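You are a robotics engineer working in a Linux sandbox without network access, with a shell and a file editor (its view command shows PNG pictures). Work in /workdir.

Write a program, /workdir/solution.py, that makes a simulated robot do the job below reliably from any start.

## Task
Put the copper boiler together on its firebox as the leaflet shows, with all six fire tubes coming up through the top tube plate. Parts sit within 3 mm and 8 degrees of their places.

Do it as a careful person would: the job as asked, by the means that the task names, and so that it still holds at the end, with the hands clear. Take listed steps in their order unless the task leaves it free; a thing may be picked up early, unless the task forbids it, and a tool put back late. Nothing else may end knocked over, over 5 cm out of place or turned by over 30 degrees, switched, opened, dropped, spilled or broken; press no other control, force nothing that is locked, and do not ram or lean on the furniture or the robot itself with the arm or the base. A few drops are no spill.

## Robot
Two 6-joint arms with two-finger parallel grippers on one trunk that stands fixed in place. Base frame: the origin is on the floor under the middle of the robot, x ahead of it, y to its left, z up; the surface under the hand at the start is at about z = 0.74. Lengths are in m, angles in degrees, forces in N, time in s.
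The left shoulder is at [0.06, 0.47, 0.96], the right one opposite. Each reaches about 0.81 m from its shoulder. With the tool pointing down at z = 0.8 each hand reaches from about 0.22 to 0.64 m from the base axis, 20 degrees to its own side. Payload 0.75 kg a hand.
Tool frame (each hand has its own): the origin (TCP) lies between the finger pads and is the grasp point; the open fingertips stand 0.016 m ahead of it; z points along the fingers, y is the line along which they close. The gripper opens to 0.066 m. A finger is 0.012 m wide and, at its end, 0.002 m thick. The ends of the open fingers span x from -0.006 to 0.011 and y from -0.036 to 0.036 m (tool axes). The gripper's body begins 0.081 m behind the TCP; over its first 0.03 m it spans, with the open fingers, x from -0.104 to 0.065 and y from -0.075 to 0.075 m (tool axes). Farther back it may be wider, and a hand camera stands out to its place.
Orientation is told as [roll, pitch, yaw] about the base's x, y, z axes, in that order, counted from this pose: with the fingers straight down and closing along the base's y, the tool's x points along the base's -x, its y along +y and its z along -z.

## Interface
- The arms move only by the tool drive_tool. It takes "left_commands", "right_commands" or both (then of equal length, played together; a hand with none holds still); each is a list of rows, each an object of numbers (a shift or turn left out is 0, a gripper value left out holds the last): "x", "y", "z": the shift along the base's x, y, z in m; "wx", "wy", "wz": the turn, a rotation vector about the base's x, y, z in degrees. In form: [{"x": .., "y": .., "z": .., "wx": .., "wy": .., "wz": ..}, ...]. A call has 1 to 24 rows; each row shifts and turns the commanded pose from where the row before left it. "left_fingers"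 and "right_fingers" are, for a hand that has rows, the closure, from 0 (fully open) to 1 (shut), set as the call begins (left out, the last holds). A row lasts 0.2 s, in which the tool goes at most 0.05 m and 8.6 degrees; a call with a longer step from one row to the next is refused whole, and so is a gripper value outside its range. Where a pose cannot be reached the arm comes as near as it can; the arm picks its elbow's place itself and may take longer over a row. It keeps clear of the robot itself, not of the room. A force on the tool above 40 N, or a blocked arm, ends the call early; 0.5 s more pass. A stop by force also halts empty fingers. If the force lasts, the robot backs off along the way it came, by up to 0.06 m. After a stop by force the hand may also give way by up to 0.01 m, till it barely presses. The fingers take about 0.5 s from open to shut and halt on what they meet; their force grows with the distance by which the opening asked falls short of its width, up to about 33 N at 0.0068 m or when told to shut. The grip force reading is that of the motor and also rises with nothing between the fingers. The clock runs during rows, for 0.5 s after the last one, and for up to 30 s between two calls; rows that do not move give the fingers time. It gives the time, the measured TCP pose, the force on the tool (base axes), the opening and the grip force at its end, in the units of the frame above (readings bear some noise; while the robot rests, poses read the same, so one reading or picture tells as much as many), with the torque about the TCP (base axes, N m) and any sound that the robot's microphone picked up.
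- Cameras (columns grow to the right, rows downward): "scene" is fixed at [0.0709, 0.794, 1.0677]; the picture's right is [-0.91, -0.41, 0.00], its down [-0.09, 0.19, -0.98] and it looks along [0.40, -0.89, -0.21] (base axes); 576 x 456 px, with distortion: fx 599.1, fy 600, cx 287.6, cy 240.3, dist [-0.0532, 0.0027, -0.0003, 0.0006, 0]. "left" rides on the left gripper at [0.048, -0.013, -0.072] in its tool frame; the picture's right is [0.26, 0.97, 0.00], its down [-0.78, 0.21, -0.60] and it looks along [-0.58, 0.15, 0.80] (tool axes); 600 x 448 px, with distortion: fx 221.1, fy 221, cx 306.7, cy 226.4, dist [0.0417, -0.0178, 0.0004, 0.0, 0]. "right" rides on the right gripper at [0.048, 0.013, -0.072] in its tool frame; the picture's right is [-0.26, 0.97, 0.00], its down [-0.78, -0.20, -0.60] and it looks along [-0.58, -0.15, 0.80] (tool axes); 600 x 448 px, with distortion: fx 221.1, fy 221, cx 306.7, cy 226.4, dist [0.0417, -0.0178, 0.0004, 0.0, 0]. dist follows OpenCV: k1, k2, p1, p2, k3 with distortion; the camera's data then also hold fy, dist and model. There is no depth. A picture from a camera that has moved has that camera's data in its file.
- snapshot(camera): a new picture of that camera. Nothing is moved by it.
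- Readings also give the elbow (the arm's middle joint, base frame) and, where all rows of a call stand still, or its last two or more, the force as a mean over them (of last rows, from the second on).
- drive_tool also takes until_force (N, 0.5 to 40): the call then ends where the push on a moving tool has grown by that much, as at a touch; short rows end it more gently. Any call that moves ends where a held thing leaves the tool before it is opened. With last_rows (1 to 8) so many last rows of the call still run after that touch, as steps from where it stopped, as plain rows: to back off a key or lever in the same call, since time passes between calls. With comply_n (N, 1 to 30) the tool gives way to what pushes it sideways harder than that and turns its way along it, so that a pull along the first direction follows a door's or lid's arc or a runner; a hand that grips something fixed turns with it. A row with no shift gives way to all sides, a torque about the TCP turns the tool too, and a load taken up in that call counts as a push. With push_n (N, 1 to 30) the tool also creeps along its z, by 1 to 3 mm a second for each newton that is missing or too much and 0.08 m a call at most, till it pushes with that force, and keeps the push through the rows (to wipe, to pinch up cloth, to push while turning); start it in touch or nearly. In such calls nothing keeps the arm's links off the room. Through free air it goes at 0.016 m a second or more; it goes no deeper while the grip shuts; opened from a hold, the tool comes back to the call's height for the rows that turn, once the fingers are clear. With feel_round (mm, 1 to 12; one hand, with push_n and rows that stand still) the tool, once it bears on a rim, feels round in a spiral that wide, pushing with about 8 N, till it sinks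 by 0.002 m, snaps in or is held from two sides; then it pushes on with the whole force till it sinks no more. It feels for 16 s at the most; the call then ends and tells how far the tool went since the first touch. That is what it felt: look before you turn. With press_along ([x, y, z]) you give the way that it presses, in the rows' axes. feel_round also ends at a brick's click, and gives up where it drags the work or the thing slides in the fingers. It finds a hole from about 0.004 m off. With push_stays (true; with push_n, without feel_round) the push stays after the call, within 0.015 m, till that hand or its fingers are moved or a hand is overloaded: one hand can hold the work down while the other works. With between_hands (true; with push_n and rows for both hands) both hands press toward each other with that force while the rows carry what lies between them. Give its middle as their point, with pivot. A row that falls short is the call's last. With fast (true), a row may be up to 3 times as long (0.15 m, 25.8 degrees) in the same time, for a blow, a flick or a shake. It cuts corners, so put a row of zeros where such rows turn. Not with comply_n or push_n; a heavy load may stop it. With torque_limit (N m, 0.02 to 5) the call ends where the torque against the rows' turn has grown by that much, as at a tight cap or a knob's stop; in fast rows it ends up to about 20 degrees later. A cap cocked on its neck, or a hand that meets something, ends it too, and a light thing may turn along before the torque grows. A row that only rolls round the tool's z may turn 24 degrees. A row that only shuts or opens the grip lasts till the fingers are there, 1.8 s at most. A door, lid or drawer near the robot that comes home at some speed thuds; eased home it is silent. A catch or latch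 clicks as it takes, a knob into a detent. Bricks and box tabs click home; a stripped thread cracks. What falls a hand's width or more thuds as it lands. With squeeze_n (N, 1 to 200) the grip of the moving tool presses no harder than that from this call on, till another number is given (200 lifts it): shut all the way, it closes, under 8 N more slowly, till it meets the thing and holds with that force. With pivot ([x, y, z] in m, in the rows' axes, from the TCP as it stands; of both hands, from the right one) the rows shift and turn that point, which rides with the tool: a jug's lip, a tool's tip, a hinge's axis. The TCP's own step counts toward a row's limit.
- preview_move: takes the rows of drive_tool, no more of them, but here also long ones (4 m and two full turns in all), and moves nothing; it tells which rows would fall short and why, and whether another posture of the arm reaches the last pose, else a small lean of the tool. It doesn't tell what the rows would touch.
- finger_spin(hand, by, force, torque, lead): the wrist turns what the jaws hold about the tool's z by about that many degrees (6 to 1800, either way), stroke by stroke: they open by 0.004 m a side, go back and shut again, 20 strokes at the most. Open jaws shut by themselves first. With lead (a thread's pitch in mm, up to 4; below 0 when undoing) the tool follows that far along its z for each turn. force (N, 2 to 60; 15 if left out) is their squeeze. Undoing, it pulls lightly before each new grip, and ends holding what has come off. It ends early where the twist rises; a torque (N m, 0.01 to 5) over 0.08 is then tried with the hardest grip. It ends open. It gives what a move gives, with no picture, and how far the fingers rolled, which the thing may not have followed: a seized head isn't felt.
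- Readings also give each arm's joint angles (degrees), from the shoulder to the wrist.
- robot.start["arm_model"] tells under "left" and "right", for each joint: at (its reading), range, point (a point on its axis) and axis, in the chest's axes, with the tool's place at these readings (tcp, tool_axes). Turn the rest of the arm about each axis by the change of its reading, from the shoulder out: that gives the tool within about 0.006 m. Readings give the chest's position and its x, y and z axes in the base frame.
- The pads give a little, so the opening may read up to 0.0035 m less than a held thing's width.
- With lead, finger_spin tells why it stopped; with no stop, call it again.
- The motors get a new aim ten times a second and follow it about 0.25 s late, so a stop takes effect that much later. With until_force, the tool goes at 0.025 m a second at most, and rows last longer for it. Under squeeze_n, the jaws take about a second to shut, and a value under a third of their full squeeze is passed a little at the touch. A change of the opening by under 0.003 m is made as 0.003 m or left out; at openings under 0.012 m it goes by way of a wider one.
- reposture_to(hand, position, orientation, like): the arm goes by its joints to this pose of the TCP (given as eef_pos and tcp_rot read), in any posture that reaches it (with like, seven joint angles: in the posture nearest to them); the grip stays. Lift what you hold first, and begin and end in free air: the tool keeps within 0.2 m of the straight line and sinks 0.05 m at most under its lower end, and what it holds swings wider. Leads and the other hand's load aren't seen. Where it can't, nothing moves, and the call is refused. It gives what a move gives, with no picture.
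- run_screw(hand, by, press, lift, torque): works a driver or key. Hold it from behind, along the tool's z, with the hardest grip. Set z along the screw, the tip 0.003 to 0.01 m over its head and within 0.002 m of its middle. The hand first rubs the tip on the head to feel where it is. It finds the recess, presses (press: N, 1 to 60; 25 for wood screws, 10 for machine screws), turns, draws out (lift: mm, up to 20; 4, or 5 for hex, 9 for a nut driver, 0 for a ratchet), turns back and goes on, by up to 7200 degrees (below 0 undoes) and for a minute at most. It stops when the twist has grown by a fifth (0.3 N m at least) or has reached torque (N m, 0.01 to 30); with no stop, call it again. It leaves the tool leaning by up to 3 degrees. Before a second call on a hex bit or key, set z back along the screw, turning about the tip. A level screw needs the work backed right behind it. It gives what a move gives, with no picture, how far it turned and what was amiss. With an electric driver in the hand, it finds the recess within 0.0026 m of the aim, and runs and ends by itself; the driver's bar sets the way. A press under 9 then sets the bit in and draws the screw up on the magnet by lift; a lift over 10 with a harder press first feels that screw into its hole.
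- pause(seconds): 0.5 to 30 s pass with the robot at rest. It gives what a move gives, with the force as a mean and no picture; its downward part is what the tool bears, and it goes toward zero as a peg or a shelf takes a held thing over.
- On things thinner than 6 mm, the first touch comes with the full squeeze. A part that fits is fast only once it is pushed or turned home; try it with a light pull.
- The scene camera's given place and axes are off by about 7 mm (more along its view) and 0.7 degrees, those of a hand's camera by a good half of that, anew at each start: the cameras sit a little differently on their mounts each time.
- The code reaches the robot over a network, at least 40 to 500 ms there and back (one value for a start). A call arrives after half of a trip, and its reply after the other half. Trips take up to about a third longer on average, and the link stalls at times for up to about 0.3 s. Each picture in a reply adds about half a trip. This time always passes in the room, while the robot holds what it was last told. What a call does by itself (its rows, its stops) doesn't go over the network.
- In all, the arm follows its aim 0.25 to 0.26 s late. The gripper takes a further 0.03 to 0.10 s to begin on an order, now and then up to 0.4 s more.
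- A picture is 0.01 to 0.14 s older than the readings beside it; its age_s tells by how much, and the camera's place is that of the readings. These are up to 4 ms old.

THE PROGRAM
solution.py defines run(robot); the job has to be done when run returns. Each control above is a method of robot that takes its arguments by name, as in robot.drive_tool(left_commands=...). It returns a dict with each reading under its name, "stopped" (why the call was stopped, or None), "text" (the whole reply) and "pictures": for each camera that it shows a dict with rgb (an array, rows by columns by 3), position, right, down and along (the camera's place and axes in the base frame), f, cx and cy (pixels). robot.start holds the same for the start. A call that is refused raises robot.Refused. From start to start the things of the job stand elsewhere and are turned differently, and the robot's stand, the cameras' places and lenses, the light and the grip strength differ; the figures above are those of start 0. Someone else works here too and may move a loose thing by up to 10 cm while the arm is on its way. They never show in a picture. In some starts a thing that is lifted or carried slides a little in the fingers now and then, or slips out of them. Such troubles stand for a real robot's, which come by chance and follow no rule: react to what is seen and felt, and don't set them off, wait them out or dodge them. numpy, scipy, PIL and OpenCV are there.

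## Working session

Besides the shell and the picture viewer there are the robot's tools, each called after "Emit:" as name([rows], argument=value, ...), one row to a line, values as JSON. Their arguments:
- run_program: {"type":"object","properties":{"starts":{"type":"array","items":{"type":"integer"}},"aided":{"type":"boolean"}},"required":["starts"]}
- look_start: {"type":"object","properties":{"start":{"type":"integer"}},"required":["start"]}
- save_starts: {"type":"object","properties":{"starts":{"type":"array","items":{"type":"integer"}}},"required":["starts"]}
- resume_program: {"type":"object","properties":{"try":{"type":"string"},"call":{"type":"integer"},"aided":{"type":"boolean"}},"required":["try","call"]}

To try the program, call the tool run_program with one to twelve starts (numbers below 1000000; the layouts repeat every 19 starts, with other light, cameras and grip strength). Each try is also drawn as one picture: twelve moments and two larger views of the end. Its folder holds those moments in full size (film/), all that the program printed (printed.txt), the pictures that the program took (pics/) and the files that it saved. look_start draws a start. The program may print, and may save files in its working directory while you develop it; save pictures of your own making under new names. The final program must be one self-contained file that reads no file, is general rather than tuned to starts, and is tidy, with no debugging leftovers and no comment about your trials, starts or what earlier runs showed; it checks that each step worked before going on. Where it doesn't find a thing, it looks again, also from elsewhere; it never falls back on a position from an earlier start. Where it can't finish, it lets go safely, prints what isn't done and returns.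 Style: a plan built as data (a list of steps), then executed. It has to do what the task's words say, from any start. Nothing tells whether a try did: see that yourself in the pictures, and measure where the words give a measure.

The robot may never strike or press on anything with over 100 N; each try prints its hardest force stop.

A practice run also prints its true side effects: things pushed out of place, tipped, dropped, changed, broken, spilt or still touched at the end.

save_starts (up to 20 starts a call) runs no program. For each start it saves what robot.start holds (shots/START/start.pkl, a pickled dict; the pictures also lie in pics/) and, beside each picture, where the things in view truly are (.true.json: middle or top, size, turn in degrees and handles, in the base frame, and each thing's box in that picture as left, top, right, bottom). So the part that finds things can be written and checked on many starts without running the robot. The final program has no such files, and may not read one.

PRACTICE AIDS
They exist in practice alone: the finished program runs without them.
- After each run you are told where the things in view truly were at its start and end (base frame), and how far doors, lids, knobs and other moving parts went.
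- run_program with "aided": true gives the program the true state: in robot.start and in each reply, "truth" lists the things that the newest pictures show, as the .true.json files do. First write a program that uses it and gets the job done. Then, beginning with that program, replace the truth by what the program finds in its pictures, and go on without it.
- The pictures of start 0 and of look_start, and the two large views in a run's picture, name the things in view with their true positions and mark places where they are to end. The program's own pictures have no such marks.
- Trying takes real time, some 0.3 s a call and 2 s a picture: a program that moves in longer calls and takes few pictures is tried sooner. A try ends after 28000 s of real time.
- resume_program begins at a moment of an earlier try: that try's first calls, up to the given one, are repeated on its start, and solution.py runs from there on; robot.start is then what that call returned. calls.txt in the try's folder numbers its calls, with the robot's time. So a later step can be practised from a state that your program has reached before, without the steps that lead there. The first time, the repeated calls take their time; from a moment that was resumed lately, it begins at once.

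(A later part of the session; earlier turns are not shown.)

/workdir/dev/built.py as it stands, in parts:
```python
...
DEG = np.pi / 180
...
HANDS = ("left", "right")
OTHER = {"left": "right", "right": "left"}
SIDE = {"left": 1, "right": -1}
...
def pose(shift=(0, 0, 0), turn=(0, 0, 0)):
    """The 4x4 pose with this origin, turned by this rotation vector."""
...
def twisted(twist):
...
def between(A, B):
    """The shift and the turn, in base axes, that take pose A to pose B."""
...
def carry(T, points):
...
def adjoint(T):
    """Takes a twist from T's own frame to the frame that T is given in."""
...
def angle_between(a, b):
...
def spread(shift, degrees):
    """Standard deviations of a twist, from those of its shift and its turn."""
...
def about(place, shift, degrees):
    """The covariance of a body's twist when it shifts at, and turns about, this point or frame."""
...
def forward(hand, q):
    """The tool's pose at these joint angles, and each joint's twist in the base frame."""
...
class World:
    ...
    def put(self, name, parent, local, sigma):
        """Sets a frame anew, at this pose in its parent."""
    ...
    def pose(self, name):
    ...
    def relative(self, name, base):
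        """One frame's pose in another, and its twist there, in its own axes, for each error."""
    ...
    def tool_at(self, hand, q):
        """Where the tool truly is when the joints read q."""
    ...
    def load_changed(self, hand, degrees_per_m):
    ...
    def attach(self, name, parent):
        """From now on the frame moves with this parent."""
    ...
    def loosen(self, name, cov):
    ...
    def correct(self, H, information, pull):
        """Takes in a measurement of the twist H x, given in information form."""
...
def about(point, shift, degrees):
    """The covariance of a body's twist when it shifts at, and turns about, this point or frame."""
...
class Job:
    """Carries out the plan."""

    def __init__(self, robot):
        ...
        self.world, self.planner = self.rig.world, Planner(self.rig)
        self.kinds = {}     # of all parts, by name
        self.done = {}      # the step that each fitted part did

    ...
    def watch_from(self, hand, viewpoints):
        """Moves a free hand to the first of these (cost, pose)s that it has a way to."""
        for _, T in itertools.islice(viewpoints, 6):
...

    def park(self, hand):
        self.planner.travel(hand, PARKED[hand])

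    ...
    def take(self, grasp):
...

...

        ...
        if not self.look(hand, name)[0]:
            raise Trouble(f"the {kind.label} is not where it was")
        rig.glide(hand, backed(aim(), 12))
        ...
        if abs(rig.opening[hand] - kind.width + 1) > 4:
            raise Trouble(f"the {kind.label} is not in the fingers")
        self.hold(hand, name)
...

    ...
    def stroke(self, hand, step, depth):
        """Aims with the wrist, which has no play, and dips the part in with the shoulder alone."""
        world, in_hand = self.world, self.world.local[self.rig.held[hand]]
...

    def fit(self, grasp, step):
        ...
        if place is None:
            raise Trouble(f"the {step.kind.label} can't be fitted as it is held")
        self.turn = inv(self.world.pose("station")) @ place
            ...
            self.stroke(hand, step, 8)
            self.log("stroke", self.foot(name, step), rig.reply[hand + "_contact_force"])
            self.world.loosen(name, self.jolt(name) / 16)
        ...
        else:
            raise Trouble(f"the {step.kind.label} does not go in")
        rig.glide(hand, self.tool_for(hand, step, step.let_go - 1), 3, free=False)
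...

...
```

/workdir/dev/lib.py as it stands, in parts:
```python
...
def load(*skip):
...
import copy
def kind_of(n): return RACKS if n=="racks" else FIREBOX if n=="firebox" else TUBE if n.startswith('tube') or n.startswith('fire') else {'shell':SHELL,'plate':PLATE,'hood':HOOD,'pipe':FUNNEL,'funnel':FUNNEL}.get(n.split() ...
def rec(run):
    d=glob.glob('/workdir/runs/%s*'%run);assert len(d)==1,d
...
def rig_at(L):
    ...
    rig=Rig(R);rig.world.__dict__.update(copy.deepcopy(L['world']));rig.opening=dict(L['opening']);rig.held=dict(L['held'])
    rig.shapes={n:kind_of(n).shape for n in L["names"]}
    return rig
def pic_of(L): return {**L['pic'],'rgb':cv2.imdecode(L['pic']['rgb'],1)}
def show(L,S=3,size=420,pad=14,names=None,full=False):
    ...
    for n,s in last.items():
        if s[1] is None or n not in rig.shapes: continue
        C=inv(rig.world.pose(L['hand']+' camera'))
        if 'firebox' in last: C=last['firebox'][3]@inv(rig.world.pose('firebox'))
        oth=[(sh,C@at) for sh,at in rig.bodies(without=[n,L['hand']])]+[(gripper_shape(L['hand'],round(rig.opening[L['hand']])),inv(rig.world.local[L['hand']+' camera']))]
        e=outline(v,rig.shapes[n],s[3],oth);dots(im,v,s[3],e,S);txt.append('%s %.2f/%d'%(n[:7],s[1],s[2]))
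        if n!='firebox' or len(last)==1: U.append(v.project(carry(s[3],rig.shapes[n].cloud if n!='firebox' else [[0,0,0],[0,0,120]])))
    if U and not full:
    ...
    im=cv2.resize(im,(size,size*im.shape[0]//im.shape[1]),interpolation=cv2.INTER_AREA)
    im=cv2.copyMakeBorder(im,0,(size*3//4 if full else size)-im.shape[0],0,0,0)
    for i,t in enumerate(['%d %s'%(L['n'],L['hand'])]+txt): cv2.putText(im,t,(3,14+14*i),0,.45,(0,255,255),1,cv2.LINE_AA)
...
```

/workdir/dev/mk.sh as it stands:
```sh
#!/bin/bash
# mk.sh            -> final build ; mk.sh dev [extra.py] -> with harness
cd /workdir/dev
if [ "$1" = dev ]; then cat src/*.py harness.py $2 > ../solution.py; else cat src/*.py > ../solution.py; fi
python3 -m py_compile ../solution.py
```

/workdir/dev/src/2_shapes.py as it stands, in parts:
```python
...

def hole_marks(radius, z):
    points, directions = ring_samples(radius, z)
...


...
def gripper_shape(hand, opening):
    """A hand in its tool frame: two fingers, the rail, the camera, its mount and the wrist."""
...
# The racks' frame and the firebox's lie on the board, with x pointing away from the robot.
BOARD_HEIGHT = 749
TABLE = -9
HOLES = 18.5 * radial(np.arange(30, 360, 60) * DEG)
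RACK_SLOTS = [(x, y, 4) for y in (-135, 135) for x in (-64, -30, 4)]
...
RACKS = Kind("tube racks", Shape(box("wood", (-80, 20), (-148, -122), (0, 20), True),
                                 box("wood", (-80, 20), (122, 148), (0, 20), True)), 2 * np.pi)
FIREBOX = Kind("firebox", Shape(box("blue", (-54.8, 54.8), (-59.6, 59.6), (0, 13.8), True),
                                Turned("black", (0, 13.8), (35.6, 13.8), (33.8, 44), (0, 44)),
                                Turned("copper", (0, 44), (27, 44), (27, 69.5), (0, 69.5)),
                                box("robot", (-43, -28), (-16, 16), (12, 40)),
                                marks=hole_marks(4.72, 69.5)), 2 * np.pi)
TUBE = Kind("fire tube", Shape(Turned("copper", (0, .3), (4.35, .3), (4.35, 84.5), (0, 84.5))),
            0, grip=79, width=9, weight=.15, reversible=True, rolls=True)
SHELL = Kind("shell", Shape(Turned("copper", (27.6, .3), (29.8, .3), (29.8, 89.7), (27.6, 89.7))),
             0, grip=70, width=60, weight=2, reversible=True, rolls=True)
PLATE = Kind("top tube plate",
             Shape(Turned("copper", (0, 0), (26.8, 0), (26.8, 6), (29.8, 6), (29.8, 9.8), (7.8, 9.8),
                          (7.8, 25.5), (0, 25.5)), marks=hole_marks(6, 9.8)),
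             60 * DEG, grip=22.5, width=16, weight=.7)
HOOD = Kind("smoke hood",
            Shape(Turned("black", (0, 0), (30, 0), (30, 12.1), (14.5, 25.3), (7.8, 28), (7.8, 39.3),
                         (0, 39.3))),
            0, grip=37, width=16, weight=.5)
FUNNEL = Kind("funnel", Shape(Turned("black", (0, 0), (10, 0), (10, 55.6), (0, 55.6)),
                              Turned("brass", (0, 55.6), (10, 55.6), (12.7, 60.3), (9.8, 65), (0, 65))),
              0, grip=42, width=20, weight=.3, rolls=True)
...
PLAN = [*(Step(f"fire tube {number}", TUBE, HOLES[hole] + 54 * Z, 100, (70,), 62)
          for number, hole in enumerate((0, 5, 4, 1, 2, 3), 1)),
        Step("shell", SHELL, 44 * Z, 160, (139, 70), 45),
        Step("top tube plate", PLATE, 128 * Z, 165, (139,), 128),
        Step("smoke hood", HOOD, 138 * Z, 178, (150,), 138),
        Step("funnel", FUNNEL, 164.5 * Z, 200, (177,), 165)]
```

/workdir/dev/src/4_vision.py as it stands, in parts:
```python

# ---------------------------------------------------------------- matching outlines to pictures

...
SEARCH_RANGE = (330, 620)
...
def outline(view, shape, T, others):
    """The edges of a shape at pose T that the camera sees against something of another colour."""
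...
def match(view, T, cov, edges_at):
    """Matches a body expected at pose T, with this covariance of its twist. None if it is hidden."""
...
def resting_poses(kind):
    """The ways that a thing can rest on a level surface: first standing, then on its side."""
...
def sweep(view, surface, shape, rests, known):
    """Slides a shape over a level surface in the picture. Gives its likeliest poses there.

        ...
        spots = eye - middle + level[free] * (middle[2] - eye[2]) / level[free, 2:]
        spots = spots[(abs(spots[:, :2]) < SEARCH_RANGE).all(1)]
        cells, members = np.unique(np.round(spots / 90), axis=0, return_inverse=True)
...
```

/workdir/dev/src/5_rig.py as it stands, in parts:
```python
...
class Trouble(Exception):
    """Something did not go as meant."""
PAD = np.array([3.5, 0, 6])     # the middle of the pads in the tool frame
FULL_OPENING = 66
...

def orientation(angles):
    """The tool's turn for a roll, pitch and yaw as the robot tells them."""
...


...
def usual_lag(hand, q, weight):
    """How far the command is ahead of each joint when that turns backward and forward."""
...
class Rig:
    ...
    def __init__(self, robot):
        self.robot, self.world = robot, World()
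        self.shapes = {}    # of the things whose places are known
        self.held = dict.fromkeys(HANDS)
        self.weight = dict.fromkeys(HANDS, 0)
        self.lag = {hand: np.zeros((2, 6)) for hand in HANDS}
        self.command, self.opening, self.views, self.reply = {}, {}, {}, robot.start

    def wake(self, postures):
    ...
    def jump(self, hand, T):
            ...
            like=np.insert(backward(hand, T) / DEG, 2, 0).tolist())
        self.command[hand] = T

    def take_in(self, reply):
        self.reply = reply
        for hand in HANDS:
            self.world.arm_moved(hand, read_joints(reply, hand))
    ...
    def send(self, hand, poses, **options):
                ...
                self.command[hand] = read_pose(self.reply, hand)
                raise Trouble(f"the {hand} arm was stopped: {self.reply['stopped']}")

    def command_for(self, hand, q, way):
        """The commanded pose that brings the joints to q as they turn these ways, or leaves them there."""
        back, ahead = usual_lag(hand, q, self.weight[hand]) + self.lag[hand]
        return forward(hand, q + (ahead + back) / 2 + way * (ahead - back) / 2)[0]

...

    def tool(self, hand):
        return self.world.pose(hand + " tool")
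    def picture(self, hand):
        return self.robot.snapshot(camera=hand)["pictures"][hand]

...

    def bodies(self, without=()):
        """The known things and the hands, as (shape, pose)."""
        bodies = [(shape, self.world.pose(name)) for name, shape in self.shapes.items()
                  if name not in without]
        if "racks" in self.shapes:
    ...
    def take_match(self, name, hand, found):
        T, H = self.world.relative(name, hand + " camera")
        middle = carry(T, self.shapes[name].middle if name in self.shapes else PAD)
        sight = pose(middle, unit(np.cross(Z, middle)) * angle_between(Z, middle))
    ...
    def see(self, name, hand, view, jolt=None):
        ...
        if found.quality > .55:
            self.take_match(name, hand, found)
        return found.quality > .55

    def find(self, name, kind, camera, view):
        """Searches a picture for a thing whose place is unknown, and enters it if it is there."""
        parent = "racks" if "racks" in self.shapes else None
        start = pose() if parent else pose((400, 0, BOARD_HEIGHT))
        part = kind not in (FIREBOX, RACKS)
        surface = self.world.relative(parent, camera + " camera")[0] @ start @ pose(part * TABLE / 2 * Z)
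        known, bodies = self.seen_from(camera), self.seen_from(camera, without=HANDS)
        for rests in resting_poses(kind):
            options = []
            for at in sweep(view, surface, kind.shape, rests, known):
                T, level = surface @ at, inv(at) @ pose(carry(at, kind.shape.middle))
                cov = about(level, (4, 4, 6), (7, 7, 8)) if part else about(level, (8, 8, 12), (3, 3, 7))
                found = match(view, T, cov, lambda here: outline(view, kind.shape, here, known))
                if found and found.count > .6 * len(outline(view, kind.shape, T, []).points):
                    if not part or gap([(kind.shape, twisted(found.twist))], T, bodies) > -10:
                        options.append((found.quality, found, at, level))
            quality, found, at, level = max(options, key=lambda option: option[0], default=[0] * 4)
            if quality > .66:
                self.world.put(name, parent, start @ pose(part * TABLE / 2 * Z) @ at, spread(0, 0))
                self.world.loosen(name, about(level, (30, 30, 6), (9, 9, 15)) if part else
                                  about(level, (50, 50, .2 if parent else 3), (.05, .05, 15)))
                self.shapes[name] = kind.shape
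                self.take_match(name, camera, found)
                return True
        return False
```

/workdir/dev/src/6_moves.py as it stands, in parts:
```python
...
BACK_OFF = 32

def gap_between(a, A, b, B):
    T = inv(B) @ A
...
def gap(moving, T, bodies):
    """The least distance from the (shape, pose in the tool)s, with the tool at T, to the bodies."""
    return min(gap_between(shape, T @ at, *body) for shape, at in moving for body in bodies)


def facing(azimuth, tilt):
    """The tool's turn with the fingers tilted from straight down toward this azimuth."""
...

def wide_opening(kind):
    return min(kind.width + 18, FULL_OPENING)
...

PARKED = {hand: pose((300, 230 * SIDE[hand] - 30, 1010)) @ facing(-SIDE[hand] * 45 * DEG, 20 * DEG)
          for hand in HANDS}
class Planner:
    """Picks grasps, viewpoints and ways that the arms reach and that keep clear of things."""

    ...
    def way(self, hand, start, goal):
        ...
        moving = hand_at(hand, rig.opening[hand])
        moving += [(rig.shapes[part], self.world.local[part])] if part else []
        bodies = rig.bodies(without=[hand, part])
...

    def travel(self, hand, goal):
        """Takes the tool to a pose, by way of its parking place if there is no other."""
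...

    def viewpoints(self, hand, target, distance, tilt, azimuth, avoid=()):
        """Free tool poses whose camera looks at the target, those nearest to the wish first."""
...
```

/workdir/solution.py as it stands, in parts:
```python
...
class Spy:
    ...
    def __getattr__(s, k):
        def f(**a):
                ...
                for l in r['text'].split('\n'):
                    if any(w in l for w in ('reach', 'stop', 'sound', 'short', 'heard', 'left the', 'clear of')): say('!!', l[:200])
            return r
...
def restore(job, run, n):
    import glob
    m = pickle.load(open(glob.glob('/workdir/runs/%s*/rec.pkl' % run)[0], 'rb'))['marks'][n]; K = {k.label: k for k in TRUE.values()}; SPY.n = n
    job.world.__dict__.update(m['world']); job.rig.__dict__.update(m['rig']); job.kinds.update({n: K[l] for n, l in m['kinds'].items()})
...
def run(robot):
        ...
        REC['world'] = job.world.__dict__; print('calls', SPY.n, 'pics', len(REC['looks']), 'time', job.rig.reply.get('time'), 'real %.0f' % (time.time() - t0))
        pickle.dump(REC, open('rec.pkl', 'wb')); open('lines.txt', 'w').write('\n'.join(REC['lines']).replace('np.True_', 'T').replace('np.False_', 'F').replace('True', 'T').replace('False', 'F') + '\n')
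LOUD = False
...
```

View /workdir/v/a.png

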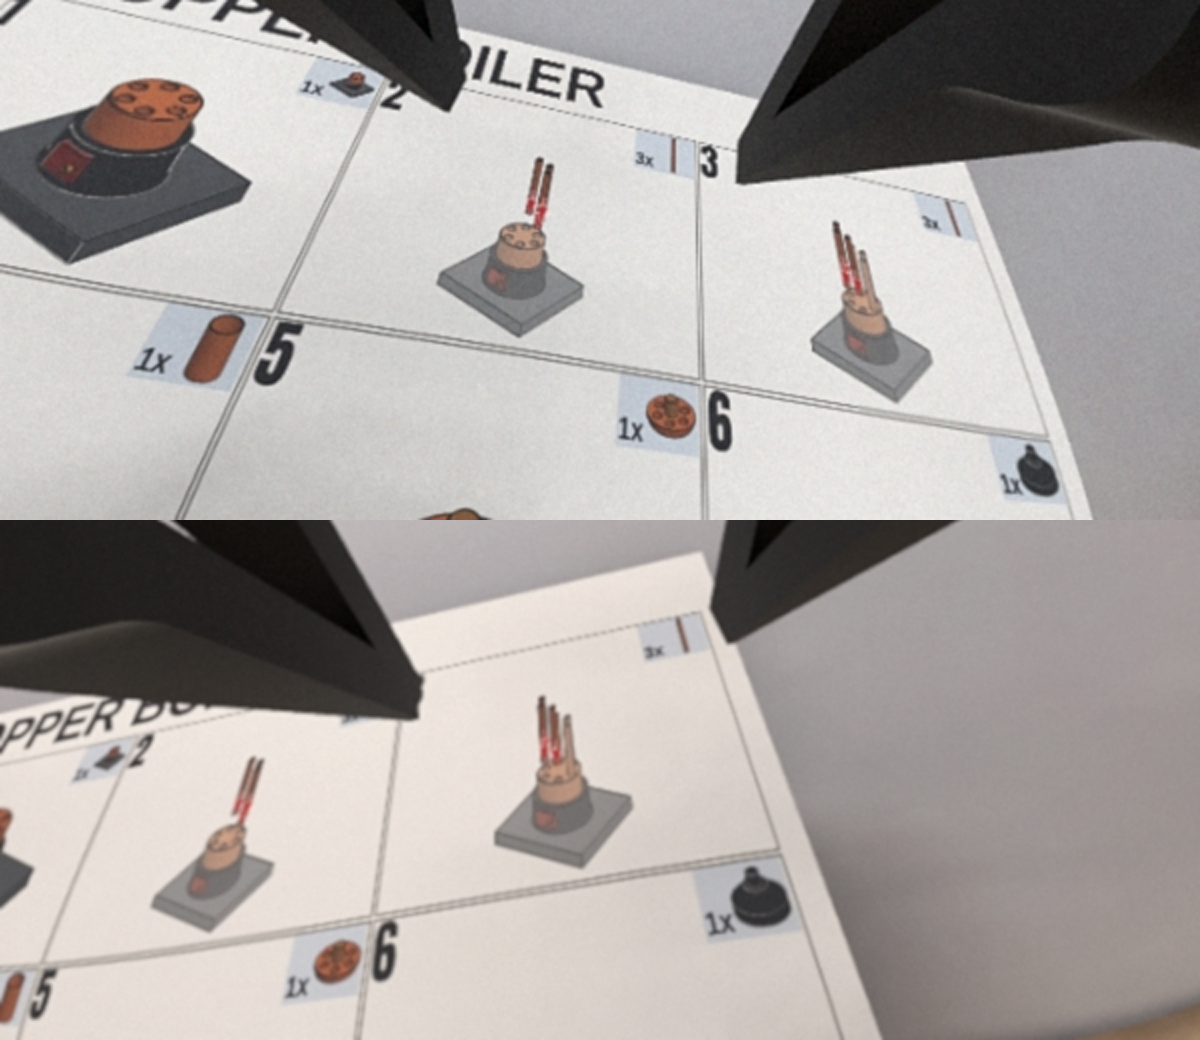

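```bash
cd /workdir/dev; python3 - <<'EOF'
p='src/5_rig.py';s=open(p).read()
i=s.index("    def find(self, name, kind, camera, view):")
s=s[:i]+'''    def find(self, name, kind, camera, view):
        """Searches a picture for a thing whose place is unknown, and enters it if it is there."""
        part = kind is not FIREBOX
        parent = "racks" if "racks" in self.shapes else None
        floor = pose(part * TABLE / 2 * Z) if parent else pose(WORKPLACE)
        surface = self.world.relative(parent, camera + " camera")[0] @ floor
        known, solid = self.seen_from(camera), self.seen_from(camera, without=HANDS)
        for rests in resting_poses(kind):
            options = []
            for at in sweep(view, surface, kind.shape, rests, known):
                T, level = surface @ at, inv(at) @ pose(carry(at, kind.shape.middle))
                cov = about(level, (4, 4, 6), (7, 7, 8)) if part else about(level, (8, 8, 12), (3, 3, 7))
                found = match(view, T, cov, lambda here: outline(view, kind.shape, here, known))
                if found and found.count > .6 * len(outline(view, kind.shape, T, []).points):
                    if gap([(kind.shape, twisted(found.twist))], T, solid) > -10:
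                        options.append((found.quality, found, at, level))
            quality, found, at, level = max(options, key=lambda option: option[0], default=[0] * 4)
            if quality > .66:
                self.put(name, kind, parent, floor @ at,
                         about(level, (30, 30, 6), (9, 9, 15)) if part else
                         about(level, (50, 50, .3 if parent else 3), (.05, .05, 15)))
                self.take_match(name, camera, found)
                return True
        return False
'''
s=s.replace('''    def bodies(self, without=()):''','''    def put(self, name, kind, parent, local, cov):
        self.world.put(name, parent, local, np.zeros(6))
        self.world.loosen(name, cov)
        self.kinds[name] = kind

    def bodies(self, without=()):''')
s=s.replace("self.shapes = {}    # of","self.kinds = {}     # of")
s=s.replace('''[(shape, self.world.pose(name)) for name, shape in self.shapes.items()
                  if name not in without]''','''[(kind.shape, self.world.pose(name)) for name, kind in self.kinds.items()
                  if name not in without]''')
s=s.replace("self.shapes[name]","self.kinds[name].shape").replace("self.shapes","self.kinds")
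s=s.replace('''        self.weight = dict.fromkeys(HANDS, 0)
''','')
s=s.replace('''        back, ahead = usual_lag(hand, q, self.weight[hand]) + self.lag[hand]''','''        weight = self.kinds[self.held[hand]].weight if self.held[hand] else 0
        back, ahead = usual_lag(hand, q, weight) + self.lag[hand]''')
open(p,'w').write(s)

p='src/2_shapes.py';s=open(p).read()
s=s.replace("BOARD_HEIGHT = 749\n","WORKPLACE = np.array([400, 0, 749])     # around where the search begins\n")
open(p,'w').write(s)

p='src/4_vision.py';s=open(p).read()
s=s.replace("spots = spots[(abs(spots[:, :2]) < SEARCH_RANGE).all(1)]","spots = spots[(abs(spots[:, :2]) < SEARCH_RANGE).all(1) & (norm(spots - eye, axis=1) < 2.1 * view.focal[0])]")
open(p,'w').write(s)

p='src/6_moves.py';s=open(p).read()
s=s.replace("rig.shapes[part]","rig.kinds[part].shape")
# gap helpers belong with the shapes
i=s.index("def gap_between");j=s.index("def facing")
g=s[i:j].replace("for shape, at in moving for body in bodies)","for shape, at in moving for body in bodies)").replace("    return min(gap_between(shape, T @ at, *body) for shape, at in moving for body in bodies)","    return min((gap_between(shape, T @ at, *body) for shape, at in moving for body in bodies),\n               default=np.inf)")
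s=s[:i]+s[j:]
open(p,'w').write(s)
p='src/2_shapes.py';s=open(p).read()
s=s.replace("def hole_marks",g+"def hole_marks")
open(p,'w').write(s)
EOF
cat > src/7_eyes.py <<'EOF'


# ---------------------------------------------------------------- finding things and checking them

LOOKOUTS = [(-40, 280), (-40, -280), (0, 0), (-130, 130), (-130, -130), (50, 170), (50, -170),
            (-150, 380), (-150, -380), (60, 400), (60, -400)]


class Eyes:
    """Takes the cameras to where they see things, and keeps the world in step with the pictures."""

    def __init__(self, rig, planner):
        self.rig, self.world, self.planner = rig, rig.world, planner
        self.numbers = itertools.count(1)

    def jolt(self, name):
        """The covariance of what may have happened to a thing unnoticed."""
        kind = self.rig.kinds[name]
        spin = 4 * bool(kind.period)
        if name in self.rig.held.values():
            pads = inv(self.world.local[name]) @ pose(PAD)
            return about(pads, (2, .5, 2), (1, 8, 1)) + about(kind.grip * Z, (0, 0, 4), (0, 0, spin))
        if kind is FIREBOX:
            return about(0 * Z, (4, 4, 0), (0, 0, 3))
        return about(kind.shape.middle, (4, 4, 2), (3, 3, spin))

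    def look(self, camera, *names):
        """Takes a picture. Tells for each thing: True if it is there, False if not, None if hidden."""
        view = self.rig.view(camera)
        seen = {name: self.rig.see(name, camera, view, None if name == "racks" else self.jolt(name))
                for name in dict.fromkeys(("firebox", "racks") + names) if name in self.rig.kinds}
        return [seen[name] for name in names]

    def watch_from(self, hand, viewpoints):
        """Moves a free hand to the first of these (cost, pose)s that it has a way to."""
        if self.rig.opening[hand] < FULL_OPENING - 5:
            self.rig.grip(hand, FULL_OPENING)
        for _, T in itertools.islice(viewpoints, 6):
            if self.planner.route(hand, T):
                self.planner.travel(hand, T)
                return True
        return False

    def face(self, hand, target, distance, tilt=15, turn=0):
        """Points a hand's camera at a place, with the other hand out of the way."""
        self.planner.park(OTHER[hand])
        other = [(gripper_shape(OTHER[hand], FULL_OPENING), self.rig.tool(OTHER[hand]))]
        return self.watch_from(hand, self.planner.viewpoints(
            hand, target, distance, tilt * DEG, heading(hand, target) + turn * DEG, other))

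    def nearer_hand(self, point):
        return "left" if point[1] > WORKPLACE[1] else "right"

    def is_there(self, name):
        """Looks at a thing from close by, and from elsewhere while it is not seen."""
        target = carry(self.world.pose(name), self.rig.kinds[name].shape.middle)
        hand = self.nearer_hand(target)
        for hand, tilt, turn in ((hand, 30, 0), (hand, 45, 35), (OTHER[hand], 45, -35)):
            if self.face(hand, target, 220, tilt, turn * SIDE[hand]) and self.look(hand, name)[0]:
                return True
        return False

    def cameras(self):
        """The cameras as they stand, then a hand's camera at one lookout after another."""
        yield from (*HANDS, "scene")
        for x, y in LOOKOUTS:
            middle = self.world.pose("racks") if "racks" in self.rig.kinds else pose(WORKPLACE)
            target = carry(middle, (x, y, 0))
            if self.face(self.nearer_hand(target), target, 270):
                yield self.nearer_hand(target)

    def search(self, kind):
        """Finds one more thing of this kind."""
        name = kind.label if kind is FIREBOX else f"{kind.label} #{next(self.numbers)}"
        for camera in self.cameras():
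            self.look(camera)
            if self.rig.find(name, kind, camera, self.rig.views[camera]):
                if "racks" not in self.rig.kinds or self.is_there(name):
                    return name
                del self.rig.kinds[name]
        raise Trouble(f"the {kind.label} can't be found")

    def find_kit(self):
        """Finds the firebox, the racks beside it and the tubes in them."""
        rig = self.rig
        for hand in HANDS:
            rig.see_fingers(hand, rig.view(hand))
        self.search(FIREBOX)
        rig.put("racks", RACKS, "firebox", pose(), about(0 * Z, (10, 10, .2), (.05, .05, 3)))
        self.world.attach("racks", None)
        self.world.attach("firebox", "racks")
        for camera in (*HANDS, "scene"):
            self.look(camera)
        for slot in RACK_SLOTS:
            rig.put(f"{TUBE.label} #{next(self.numbers)}", TUBE, "racks", pose(slot),
                    about(0 * Z, .4, (.7, .7, 0)))

    def calibrate(self):
        """Looks at the kit from several postures, which shows each arm's flaws."""
        names, seen = [name for name, kind in self.rig.kinds.items() if kind.grip], set()
        for hand in HANDS:
            for distance, tilt, turn in ((250, 10, 0), (200, 45, 20), (170, 20, -25)):
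                if self.face(hand, carry(self.world.pose("firebox"), 50 * Z), distance, tilt, turn):
                    seen.update(itertools.compress(names, self.look(hand, *names)))
                    self.rig.see_fingers(hand, self.rig.views[hand])
        for name in names:
            if name not in seen and not self.is_there(name):
                del self.rig.kinds[name]
EOF
python3 - <<'EOF'
p='/workdir/dev/src/6_moves.py';s=open(p).read()
i=s.index("    def travel(self");j=s.index("    def viewpoints")
s=s[:i]+'''    def route(self, hand, goal):
        """Joint paths from here to a pose, by way of the parking place if there is no other, or None."""
        start = self.rig.tool(hand)
        paths = self.way(hand, start, goal)
        if not paths:
            legs = self.way(hand, start, PARKED[hand]), self.way(hand, PARKED[hand], goal)
            paths = all(legs) and legs[0] + legs[1]
        return paths

    def travel(self, hand, goal):
        paths = self.route(hand, goal)
        if not paths:
            raise Trouble(f"the {hand} hand has no free way")
        for path in paths:
            self.rig.drive(hand, path)

    def park(self, hand):
        if norm(between(self.rig.tool(hand), PARKED[hand])[0]) > 60:
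            self.travel(hand, PARKED[hand])

'''+s[j:]
open(p,'w').write(s)
EOF
cat > src/8_job.py <<'EOF'


# ---------------------------------------------------------------- the job

STEP_TRIES = 6
# Where a part is aimed, from its seat, in one stroke after another.
AIMS = [(0, 0), (0, 0), (0, 0), (.8, 0), (-.8, 0), (0, .8), (0, -.8), (0, 0), (0, 0), (0, 0)]
HOVER = 6       # the height over a rim from which a stroke begins
ENTERED = 3.5   # how far under a rim a part has surely gone in


def spin_of(T):
    return np.arctan2(T[1, 0] - T[0, 1], T[0, 0] + T[1, 1])


class Job:
    """Carries out the plan."""

    def __init__(self, robot):
        self.rig = Rig(robot)
        self.world, self.planner = self.rig.world, Planner(self.rig)
        self.eyes = Eyes(self.rig, self.planner)
        self.fitted = {}    # the part that each finished step has put in, by the step's label

    def loose_parts(self, kind=None):
        return [name for name, other in self.rig.kinds.items()
                if other.grip and name not in self.fitted.values() and (kind is None or other is kind)]

    def find_parts(self):
        """Searches for the parts that the open steps need and whose places are unknown."""
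        for kind in (SHELL, FUNNEL, PLATE, HOOD, TUBE):
            needed = sum(step.kind is kind and step.label not in self.fitted for step in PLAN)
            while len(self.loose_parts(kind)) < needed:
                self.eyes.search(kind)

    # ------------------------------------------------------------ taking a part

    def reach(self, hand, goal, tolerance):
        for _ in range(3):
            if norm(between(self.rig.tool(hand), goal)[0]) > tolerance:
                self.rig.glide(hand, goal)

    def take(self, grasp):
        rig, hand, name = self.rig, grasp.hand, grasp.name
        kind = rig.kinds[name]

        def aim():
            return self.world.pose(name) @ grasp.tool

        def check():
            if self.eyes.look(hand, name)[0] is False and not self.eyes.look(OTHER[hand], name)[0]:
                raise Trouble(f"the {kind.label} is not where it was")

        rig.grip(hand, wide_opening(kind))
        self.planner.travel(hand, raised(backed(aim(), BACK_OFF), 40))
        check()
        for distance in (BACK_OFF, 12):
            rig.glide(hand, backed(aim(), distance))
            check()
        self.reach(hand, aim(), 1.3)
        rig.grip(hand, 0)
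        if not rig.feels(hand, kind):
            raise Trouble(f"the {kind.label} is not in the fingers")
        rig.hold(hand, name)
        axis = self.world.pose(name)[:3, 2]
        rig.glide(hand, pose(30 * (axis if axis[2] > .995 else Z)) @ rig.tool(hand), 5)

    # ------------------------------------------------------------ fitting it

    def post_watcher(self, grasp, step):
        """Takes the free hand to where its camera sees best how the part goes in."""
        planner, hand, watcher = self.planner, grasp.hand, OTHER[grasp.hand]
        pick, place = self.world.pose(grasp.name) @ grasp.tool, grasp.place @ inv(grasp.in_hand)
        shape, rise = gripper_shape(hand, wide_opening(step.kind)), step.over - step.let_go
        avoid = [(shape, T) for T in (self.rig.tool(hand), pick, raised(pick, 70), place, raised(place, rise))]
        avoid.append((step.kind.shape, raised(grasp.place, rise)))
        target = carry(self.world.pose("firebox"), (*step.seat[:2], np.mean(step.rims) + 15))
        sideways = np.arctan2(place[1, 2], place[0, 2]) - SIDE[watcher] * np.pi / 2
        hover = raised(grasp.place, step.rims[0] + HOVER - step.let_go)
        others = self.rig.bodies(without=[*HANDS, grasp.name]) + [(shape, hover @ inv(grasp.in_hand))]
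        options = [(cost + 12 * planner.doubt_after(watcher, T, step.kind, hover, others), T)
                   for cost, T in itertools.islice(
                       planner.viewpoints(watcher, target, 180, 35 * DEG, sideways, avoid), 25)]
        if not self.eyes.watch_from(watcher, sorted(options, key=lambda option: option[0])):
            planner.park(watcher)

    def watch(self, hand):
        """Measures with both cameras how the held part lies in the hand and over the firebox."""
        name = self.rig.held[hand]
        self.world.loosen(name, self.eyes.jolt(name) / 16)
        boxes, parts = zip(*(self.eyes.look(camera, "firebox", name) for camera in (OTHER[hand], hand)))
        if False in boxes and not any(boxes):
            raise Trouble("the firebox is not where it was")

    def tool_for(self, hand, target, height):
        """The tool's pose that holds the part upright at this height over its target."""
        part = self.world.pose("firebox") @ raised(target, height)
        return part @ inv(self.world.local[self.rig.held[hand]])

    def height(self, hand):
        return self.world.relative(self.rig.held[hand], "firebox")[0][2, 3]

    def stroke(self, hand, target, rim, depth):
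        """Aims with the wrist, which has no play, and dips the part in with the shoulder alone."""
        world, in_hand = self.world, self.world.local[self.rig.held[hand]]
        goal, weight = self.tool_for(hand, target, rim) @ in_hand, 1 / spread(.05, 1)
        q, used = world.joints[hand].copy(), [1, 3, 4, 5]
        for _ in range(4):
            part = world.tool_at(hand, q) @ in_hand
            rates = adjoint(pose(-part[:3, 3])) @ forward(hand, q)[1]
            miss = np.concatenate(between(part, goal))
            q[used] += np.linalg.lstsq(rates[:, used] * weight[:, None], miss * weight, rcond=None)[0]
        path = np.tile(q, (6, 1))
        path[:, 1] = np.r_[world.joints[hand][1],
                           np.linspace(world.joints[hand][1], q[1] - depth / rates[2, 1], 5)]
        self.rig.drive(hand, path, free=False)

    def enter(self, hand, target, rim):
        """Tries once to get the held part's foot past a rim."""
        self.rig.glide(hand, self.tool_for(hand, target, rim + HOVER), 5)
        self.watch(hand)
        self.reach(hand, self.tool_for(hand, target, rim + HOVER), 3)
        for depth in (10, 16):
            self.stroke(hand, target, rim, depth)
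            self.watch(hand)
            if self.height(hand) < rim - ENTERED:
                return True
        return False

    def lower(self, hand, target, step):
        """Takes the entered part down to where it is let go."""
        for extra in (1, 5):
            self.rig.glide(hand, self.tool_for(hand, target, step.let_go - extra), 3, free=False)
            if self.height(hand) < step.let_go + 2.5:
                return True
        return False

    def fit(self, hand, step):
        rig, name = self.rig, self.rig.held[hand]
        self.eyes.look(hand, name)
        place = self.planner.best_placing(hand, name, step, self.world.local[name])[1]
        if place is None:
            raise Trouble(f"the {step.kind.label} can't be fitted as it is held")
        seat = pose((*step.seat[:2], 0), spin_of(inv(self.world.pose("firebox")) @ place) * Z)
        self.planner.travel(hand, self.tool_for(hand, seat, step.over))
        self.watch(hand)
        for aim in AIMS:
            target = pose((*aim, 0)) @ seat
            rims = [rim for rim in step.rims if self.height(hand) > rim - ENTERED]
            if all(self.enter(hand, target, rim) for rim in rims) and self.lower(hand, seat, step):
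                return raised(seat, step.seat[2])
            rim = min((rim for rim in step.rims if rim > self.height(hand) - HOVER), default=step.rims[0])
            rig.glide(hand, raised(rig.tool(hand), max(10, rim + 10 - self.height(hand))), 5, free=False)
        raise Trouble(f"the {step.kind.label} does not go in")

    def do(self, step):
        rig = self.rig
        grasp = self.planner.best_grasp(self.loose_parts(step.kind), step)
        hand, name = grasp.hand, grasp.name
        self.post_watcher(grasp, step)
        self.take(grasp)
        seat = self.fit(hand, step)
        rig.release(hand)
        rig.put(name, step.kind, "firebox", seat, about(0 * Z, (.5, .5, 3), (1, 1, 2 * bool(step.kind.period))))
        rig.glide(hand, raised(rig.tool(hand), 40), 5)
        seen = [self.eyes.look(camera, name)[0] for camera in (OTHER[hand], hand)]
        if not (any(seen) or self.eyes.is_there(name)) or not self.is_seated(name, step):
            raise Trouble(f"the {step.label} did not stay in its place")
        self.fitted[step.label] = name

    def is_seated(self, name, step):
        T = self.world.relative(name, "firebox")[0]
        return norm(T[:3, 3] - step.seat) < 3 and angle_between(T[:3, 2], Z) < 5 * DEG

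    # ------------------------------------------------------------ after a trouble

    def set_down(self, hand):
        """Puts the held part, turned as it is, on the nearest free spot of the board."""
        rig, name = self.rig, self.rig.held[hand]
        board, bodies = self.world.pose("racks"), rig.bodies(without=[*HANDS, name])[:-1]
        moving = hand_at(hand, FULL_OPENING) + [(rig.kinds[name].shape, self.world.local[name])]
        cloud = carry(inv(board) @ self.world.pose(name), rig.kinds[name].shape.cloud)
        foot = np.r_[cloud[:, :2].mean(0), cloud[:, 2].min()]
        goals = [pose(board[:3, :3] @ ((x, y, 0) - foot)) @ rig.tool(hand)
                 for x in range(-150, 51, 25) for y in range(-270, 271, 30)]
        for goal in sorted(goals, key=lambda T: norm(T[:3, 3] - rig.tool(hand)[:3, 3])):
            above = raised(goal, 25)
            if (self.planner.strain(hand, goal, above) < 4 and gap(moving, goal, bodies) > 25
                    and self.planner.route(hand, above)):
                self.planner.travel(hand, above)
                return rig.glide(hand, raised(goal, -3), 4, free=False)
        raise Trouble(f"there is no room to set the {rig.kinds[name].label} down")

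    def clear_hands(self):
        """Gets both hands empty and away from the things."""
        rig = self.rig
        for hand in sorted(HANDS, key=lambda hand: bool(rig.held[hand])):
            name = rig.held[hand]
            if name and rig.feels(hand, rig.kinds[name]):
                self.planner.rise(hand)
                self.eyes.look(hand, name)
                self.set_down(hand)
                rig.release(hand)
            elif name:
                rig.release(hand)
                del rig.kinds[name]
            elif rig.opening[hand] < FULL_OPENING - 5:
                rig.grip(hand, rig.opening[hand] + 6)
            self.planner.rise(hand)
            self.planner.park(hand)
            rig.jump(hand, PARKED[hand])

    def take_stock(self):
        """Forgets the things that are no longer where they were."""
        names = ["firebox"] + self.loose_parts()
        seen = [self.eyes.look(camera, *names) for camera in (*HANDS, "scene")]
        for name, verdicts in zip(names, zip(*seen)):
            if (False in verdicts or not any(verdicts)) and not self.eyes.is_there(name):
                del self.rig.kinds[name]

    def attempt(self, step):
        """Does a step, and after a trouble takes stock and does it anew."""
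        for tries_left in reversed(range(STEP_TRIES)):
            try:
                if "firebox" not in self.rig.kinds:
                    self.eyes.search(FIREBOX)
                self.find_parts()
                return self.do(step)
            except Trouble as trouble:
                if not tries_left:
                    raise
                print(f"{step.label}: {trouble}; trying again")
            self.clear_hands()
            self.take_stock()

    def prepare(self):
        self.rig.wake(PARKED)
        self.eyes.find_kit()
        self.find_parts()
        self.eyes.calibrate()

    def run(self):
        try:
            self.prepare()
            for step in PLAN:
                self.attempt(step)
        except Trouble as trouble:
            print(f"Giving up: {trouble}.")
        self.clear_hands()
        missing = [step.label for step in PLAN if step.label not in self.fitted]
        print("Not done: " + ", ".join(missing) if missing else "The boiler is put together.")


def run(robot):
    Job(robot).run()
EOF
python3 - <<'EOF'
p='/workdir/dev/src/5_rig.py';s=open(p).read()
s=s.replace('''    def tool(self, hand):''','''    def feels(self, hand, kind):
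        return abs(self.opening[hand] - kind.width + 1) < 4

    def hold(self, hand, name):
        """Notes a grip: the pads centre a part between them and set its axis square to their closing."""
        world, kind = self.world, self.kinds[name]
        world.attach(name, hand + " tool")
        world.load_changed(hand, max(.3, kind.weight / 2))
        self.held[hand] = name
        pads = inv(world.local[name]) @ pose(PAD)
        world.loosen(name, about(pads, (.5, 2, .5), (2, 2, 2 * bool(kind.period))))
        T, H = world.relative(name, hand + " tool")
        closing, point = T[1, :3], carry(inv(T), PAD)[2] * Z
        rows = np.array([np.r_[closing, np.cross(point, closing)] / .25,
                         np.r_[0, 0, 0, np.cross(Z, closing)] / (.7 * DEG)])
        misses = -np.array([carry(T, point)[1] / .25, closing[2] / (.7 * DEG)])
        world.correct(rows @ H, np.eye(2), misses)

    def release(self, hand):
        name, self.held[hand] = self.held[hand], None
        self.world.attach(name, "racks")
        self.world.loosen(name, about(self.kinds[name].shape.middle, 2, 2))
        self.world.load_changed(hand, 0)
        self.grip(hand, free_opening(self.kinds[name]))

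    def tool(self, hand):''')
s=s.replace('''                raise Trouble(f"the {hand} arm was stopped: {self.reply['stopped']}")
''','''                raise Trouble(f"the {hand} arm was stopped ({self.reply['stopped']})")
            if self.held[hand] and not self.feels(hand, self.kinds[self.held[hand]]):
                raise Trouble(f"the {self.kinds[self.held[hand]].label} has left the fingers")
''')
p2='/workdir/dev/src/6_moves.py';t=open(p2).read()
i=t.index("def wide_opening");j=t.index("PARKED =")
s=s.replace("def orientation(",t[i:j]+"def orientation(");t=t[:i]+t[j:]
t=t.replace('''    def park(self, hand):''','''    def rise(self, hand):
        """Takes the hand, and what it holds, straight up out of whatever it is among."""
        rig, part = self.rig, self.rig.held[hand]
        moving = hand_at(hand, rig.opening[hand])
        moving += [(rig.kinds[part].shape, self.world.local[part])] if part else []
        bodies = rig.bodies(without=[hand, part])
        path = list(itertools.takewhile(lambda q: gap(moving, self.world.tool_at(hand, q), bodies) < 35,
                                        self.lift(hand, rig.tool(hand), 1130)))
        if path[1:]:
            rig.drive(hand, path[1:], free=False)

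    def park(self, hand):''')
s=s.replace('''        self.command[hand] = T

    def take_in''','''        self.command[hand] = T
        if self.world.joints:
            self.take_in(self.reply)

    def take_in''')
s=s.replace('''            self.take_match(name, hand, found)
        return found.quality > .55''','''            self.take_match(name, hand, found)
        return bool(found.quality > .55)''')
open(p,'w').write(s);open(p2,'w').write(t)
EOF
cat > harness.py <<'EOF'


# ================= DEV HARNESS =================
import pickle, copy, traceback, time
np.set_printoptions(precision=1, suppress=True, linewidth=200, sign=' ', floatmode='fixed')
REC = dict(looks=[], moves=[], calls=[], lines=[], marks={})
KINDS = {k.label: k for k in (RACKS, FIREBOX, TUBE, SHELL, PLATE, HOOD, FUNNEL)}
class Spy:
    def __init__(s, robot): s.r = robot; s.start = robot.start; s.Refused = robot.Refused; s.truth = {}; s.n = 0
    def __getattr__(s, k):
        def f(**a):
            r = getattr(s.r, k)(**a); s.n += 1
            if r.get('truth'): s.truth = r['truth']
            if k != 'snapshot':
                REC['calls'].append((s.n, k, a, {x: y for x, y in r.items() if x != 'pictures'}))
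                for l in r['text'].split('\n'):
                    if 'stops so far' not in l and any(w in l for w in ('reach', 'stop', 'sound', 'short', 'heard', 'left the', 'clear of')): say('!!', l[:160], loud=True)
            return r
        return f
def say(*a, loud=False):
    t = '[%d] ' % SPY.n + ' '.join(('%.1f' % x if isinstance(x, float) else str(x)) for x in a); t = t.replace('True', 'T').replace('False', 'F').replace('None', '-'); REC['lines'].append(t)
    if LOUD or loud: _print(t)
_print = print
def print(*a): say(*a, loud=True)
def wrap(cls, name, before=None, after=None):
    f = getattr(cls, name)
    def g(s, *a, **k):
        before and before(s, *a, **k); r = f(s, *a, **k); after and after(s, r, *a, **k); return r
    setattr(cls, name, g)
def _pic(s, p, hand):
    REC['looks'].append(dict(n=SPY.n, hand=hand, pic={**p, 'rgb': cv2.imencode('.jpg', p['rgb'], [cv2.IMWRITE_JPEG_QUALITY, 100, cv2.IMWRITE_JPEG_SAMPLING_FACTOR, cv2.IMWRITE_JPEG_SAMPLING_FACTOR_444])[1]}, world={k: (v.astype(np.float32) if k == 'cov' else copy.deepcopy(v)) for k, v in s.world.__dict__.items()}, opening=dict(s.opening), held=dict(s.held), names={n: k.label for n, k in s.kinds.items()}, truth=SPY.truth, seen=[]))
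wrap(Rig, 'picture', after=_pic)
def _cmp(s, m, name, hand, view, doubt=0):
    T = s.world.relative(name, hand + ' camera')[0]
    REC['looks'][-1]['seen'].append((name, m and round(float(m.quality), 2), m and m.count, T @ twisted(m.twist) if m else T, np.ndim(doubt) > 0))
wrap(Rig, 'compare', after=_cmp)
def _d0(s, hand, path, free=True): REC['moves'].append(dict(n=SPY.n, hand=hand, q0=s.world.joints[hand].copy(), path=np.array(path), lag=s.lag[hand].copy(), free=free, held=s.held[hand]))
def _d1(s, r, hand, path, free=True): REC['moves'][-1]['q1'] = s.world.joints[hand].copy()
wrap(Rig, 'drive', _d0, _d1)
def _do(s, step):
    st = lambda o, skip: copy.deepcopy({k: v for k, v in o.__dict__.items() if k not in skip})
    REC['marks'][SPY.n] = dict(world=st(s.world, ()), rig=st(s.rig, ('robot', 'world', 'kinds', 'views', 'reply')), kinds={n: k.label for n, k in s.rig.kinds.items()}, fitted=dict(s.fitted)); say('STEP', step.label); s.step = step
wrap(Job, 'do', _do)
def foot(s, name): return s.world.relative(name, 'firebox')[0][:3, 3] - s.step.seat * (1, 1, 0)
def qs(k): return ' | '.join(L['hand'][0] + ' ' + ' '.join('%s%s' % (x[0][:5] + x[0][-1] + '*' * x[4] + ':', x[1] and '%.2f/%d' % x[1:3]) for x in L['seen']) for L in REC['looks'][-k:])
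wrap(Eyes, 'look', after=lambda s, r, *a: say('  look', qs(1)))
wrap(Job, 'take', lambda s, g: say('take', g.name, g.hand, 'lean %.0f' % (np.arccos(-g.in_hand[2, 2]) / DEG)))
wrap(Rig, 'hold', lambda s, h, n: say('hold', s.opening[h], carry(s.world.relative(h + ' tool', n)[0], PAD)))
wrap(Job, 'watch', lambda s, h: say('at', foot(s, s.rig.held[h])), lambda s, r, h: say('seen', foot(s, s.rig.held[h])))
wrap(Job, 'stroke', after=lambda s, r, h, t, rim, d: say('stroke', d, foot(s, s.rig.held[h]), s.rig.reply[h + '_contact_force']))
wrap(Job, 'lower', after=lambda s, r, h, t, st: say('lower', r, foot(s, s.rig.held[h])))
wrap(Job, 'is_seated', after=lambda s, r, n, st: say('seated', r, foot(s, n)))
wrap(Rig, 'find', after=lambda s, r, n, k, c, v: say('find', n, c, r, *((carry(s.world.pose(n), k.shape.middle), 'tilt %.0f' % (np.arccos(s.world.pose(n)[2, 2]) / DEG)) if r else ())))
wrap(Eyes, 'is_there', after=lambda s, r, n: say('is_there', n, r))
def restore(job, run, n):
    import glob
    m = pickle.load(open(glob.glob('/workdir/runs/%s*/rec.pkl' % run)[0], 'rb'))['marks'][n]; SPY.n = n
    job.world.__dict__.update(m['world']); job.rig.__dict__.update(m['rig']); job.rig.kinds.update({n: KINDS[l] for n, l in m['kinds'].items()}); job.fitted.update(m['fitted'])
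    job.eyes.numbers = itertools.count(100); job.rig.take_in(SPY.pause(seconds=.5))
    for h in HANDS: job.rig.view(h)
def run(robot):
    global SPY
    SPY = Spy(robot); t0 = time.time(); job = Job(SPY)
    try:
        MAIN(job)
    except Exception:
        _print(traceback.format_exc()[-900:])
    finally:
        REC['world'] = job.world.__dict__; REC['kinds'] = {n: k.label for n, k in job.rig.kinds.items()}
        _print('calls', SPY.n, 'strokes', sum('stroke' in l for l in REC['lines']), 'cpu %.0f' % time.process_time())
        pickle.dump(REC, open('rec.pkl', 'wb')); open('lines.txt', 'w').write('\n'.join(REC['lines']) + '\n')
LOUD = False
MAIN = Job.run
EOF
python3 - <<'EOF'
p='/workdir/dev/lib.py';s=open(p).read()
i=s.index("def kind_of");j=s.index("def rec(")
s=s[:i]+"KINDS={k.label:k for k in (RACKS,FIREBOX,TUBE,SHELL,PLATE,HOOD,FUNNEL)}\n"+s[j:]
i=s.index("    rig.shapes={");j=s.index("    return rig")
s=s[:i]+"    rig.kinds={n:KINDS[l] for n,l in L['names'].items()};rig.world.cov=rig.world.cov.astype(float)\n"+s[j:]
s=s.replace("n not in rig.shapes","n not in rig.kinds").replace("rig.shapes[n]","rig.kinds[n].shape")
s=s.replace("if 'firebox' in last: C=","if 'firebox' in last and last['firebox'][1]: C=").replace("if n!='firebox' or len(last)==1:","if n not in ('firebox','racks') or len(last)<=2:")
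s=s.replace("oth=[(sh,C@at) for sh,at in rig.bodies(without=[n,L['hand']])]+[(gripper_shape(L['hand'],round(rig.opening[L['hand']])),inv(rig.world.local[L['hand']+' camera']))]","oth=[(sh,C@at) for sh,at in rig.bodies(without=[n,L['hand']])]+([(gripper_shape(L['hand'],round(rig.opening[L['hand']])),inv(rig.world.local[L['hand']+' camera']))] if L['hand']!='scene' else [])")
s=s.replace("n[:7],s[1]","n[:5]+n[-1],s[1]")
s=s.replace("im=cv2.copyMakeBorder(im,0,(size*3//4 if full else size)-im.shape[0],0,0,0)","H=size*3//4 if full else size;im=im[:H];im=cv2.copyMakeBorder(im,0,H-im.shape[0],0,0,0)")
open(p,'w').write(s)
EOF
echo "MAIN = Job.prepare" > x4.py; ./mk.sh dev x4.py
```

```text
(no output)
```

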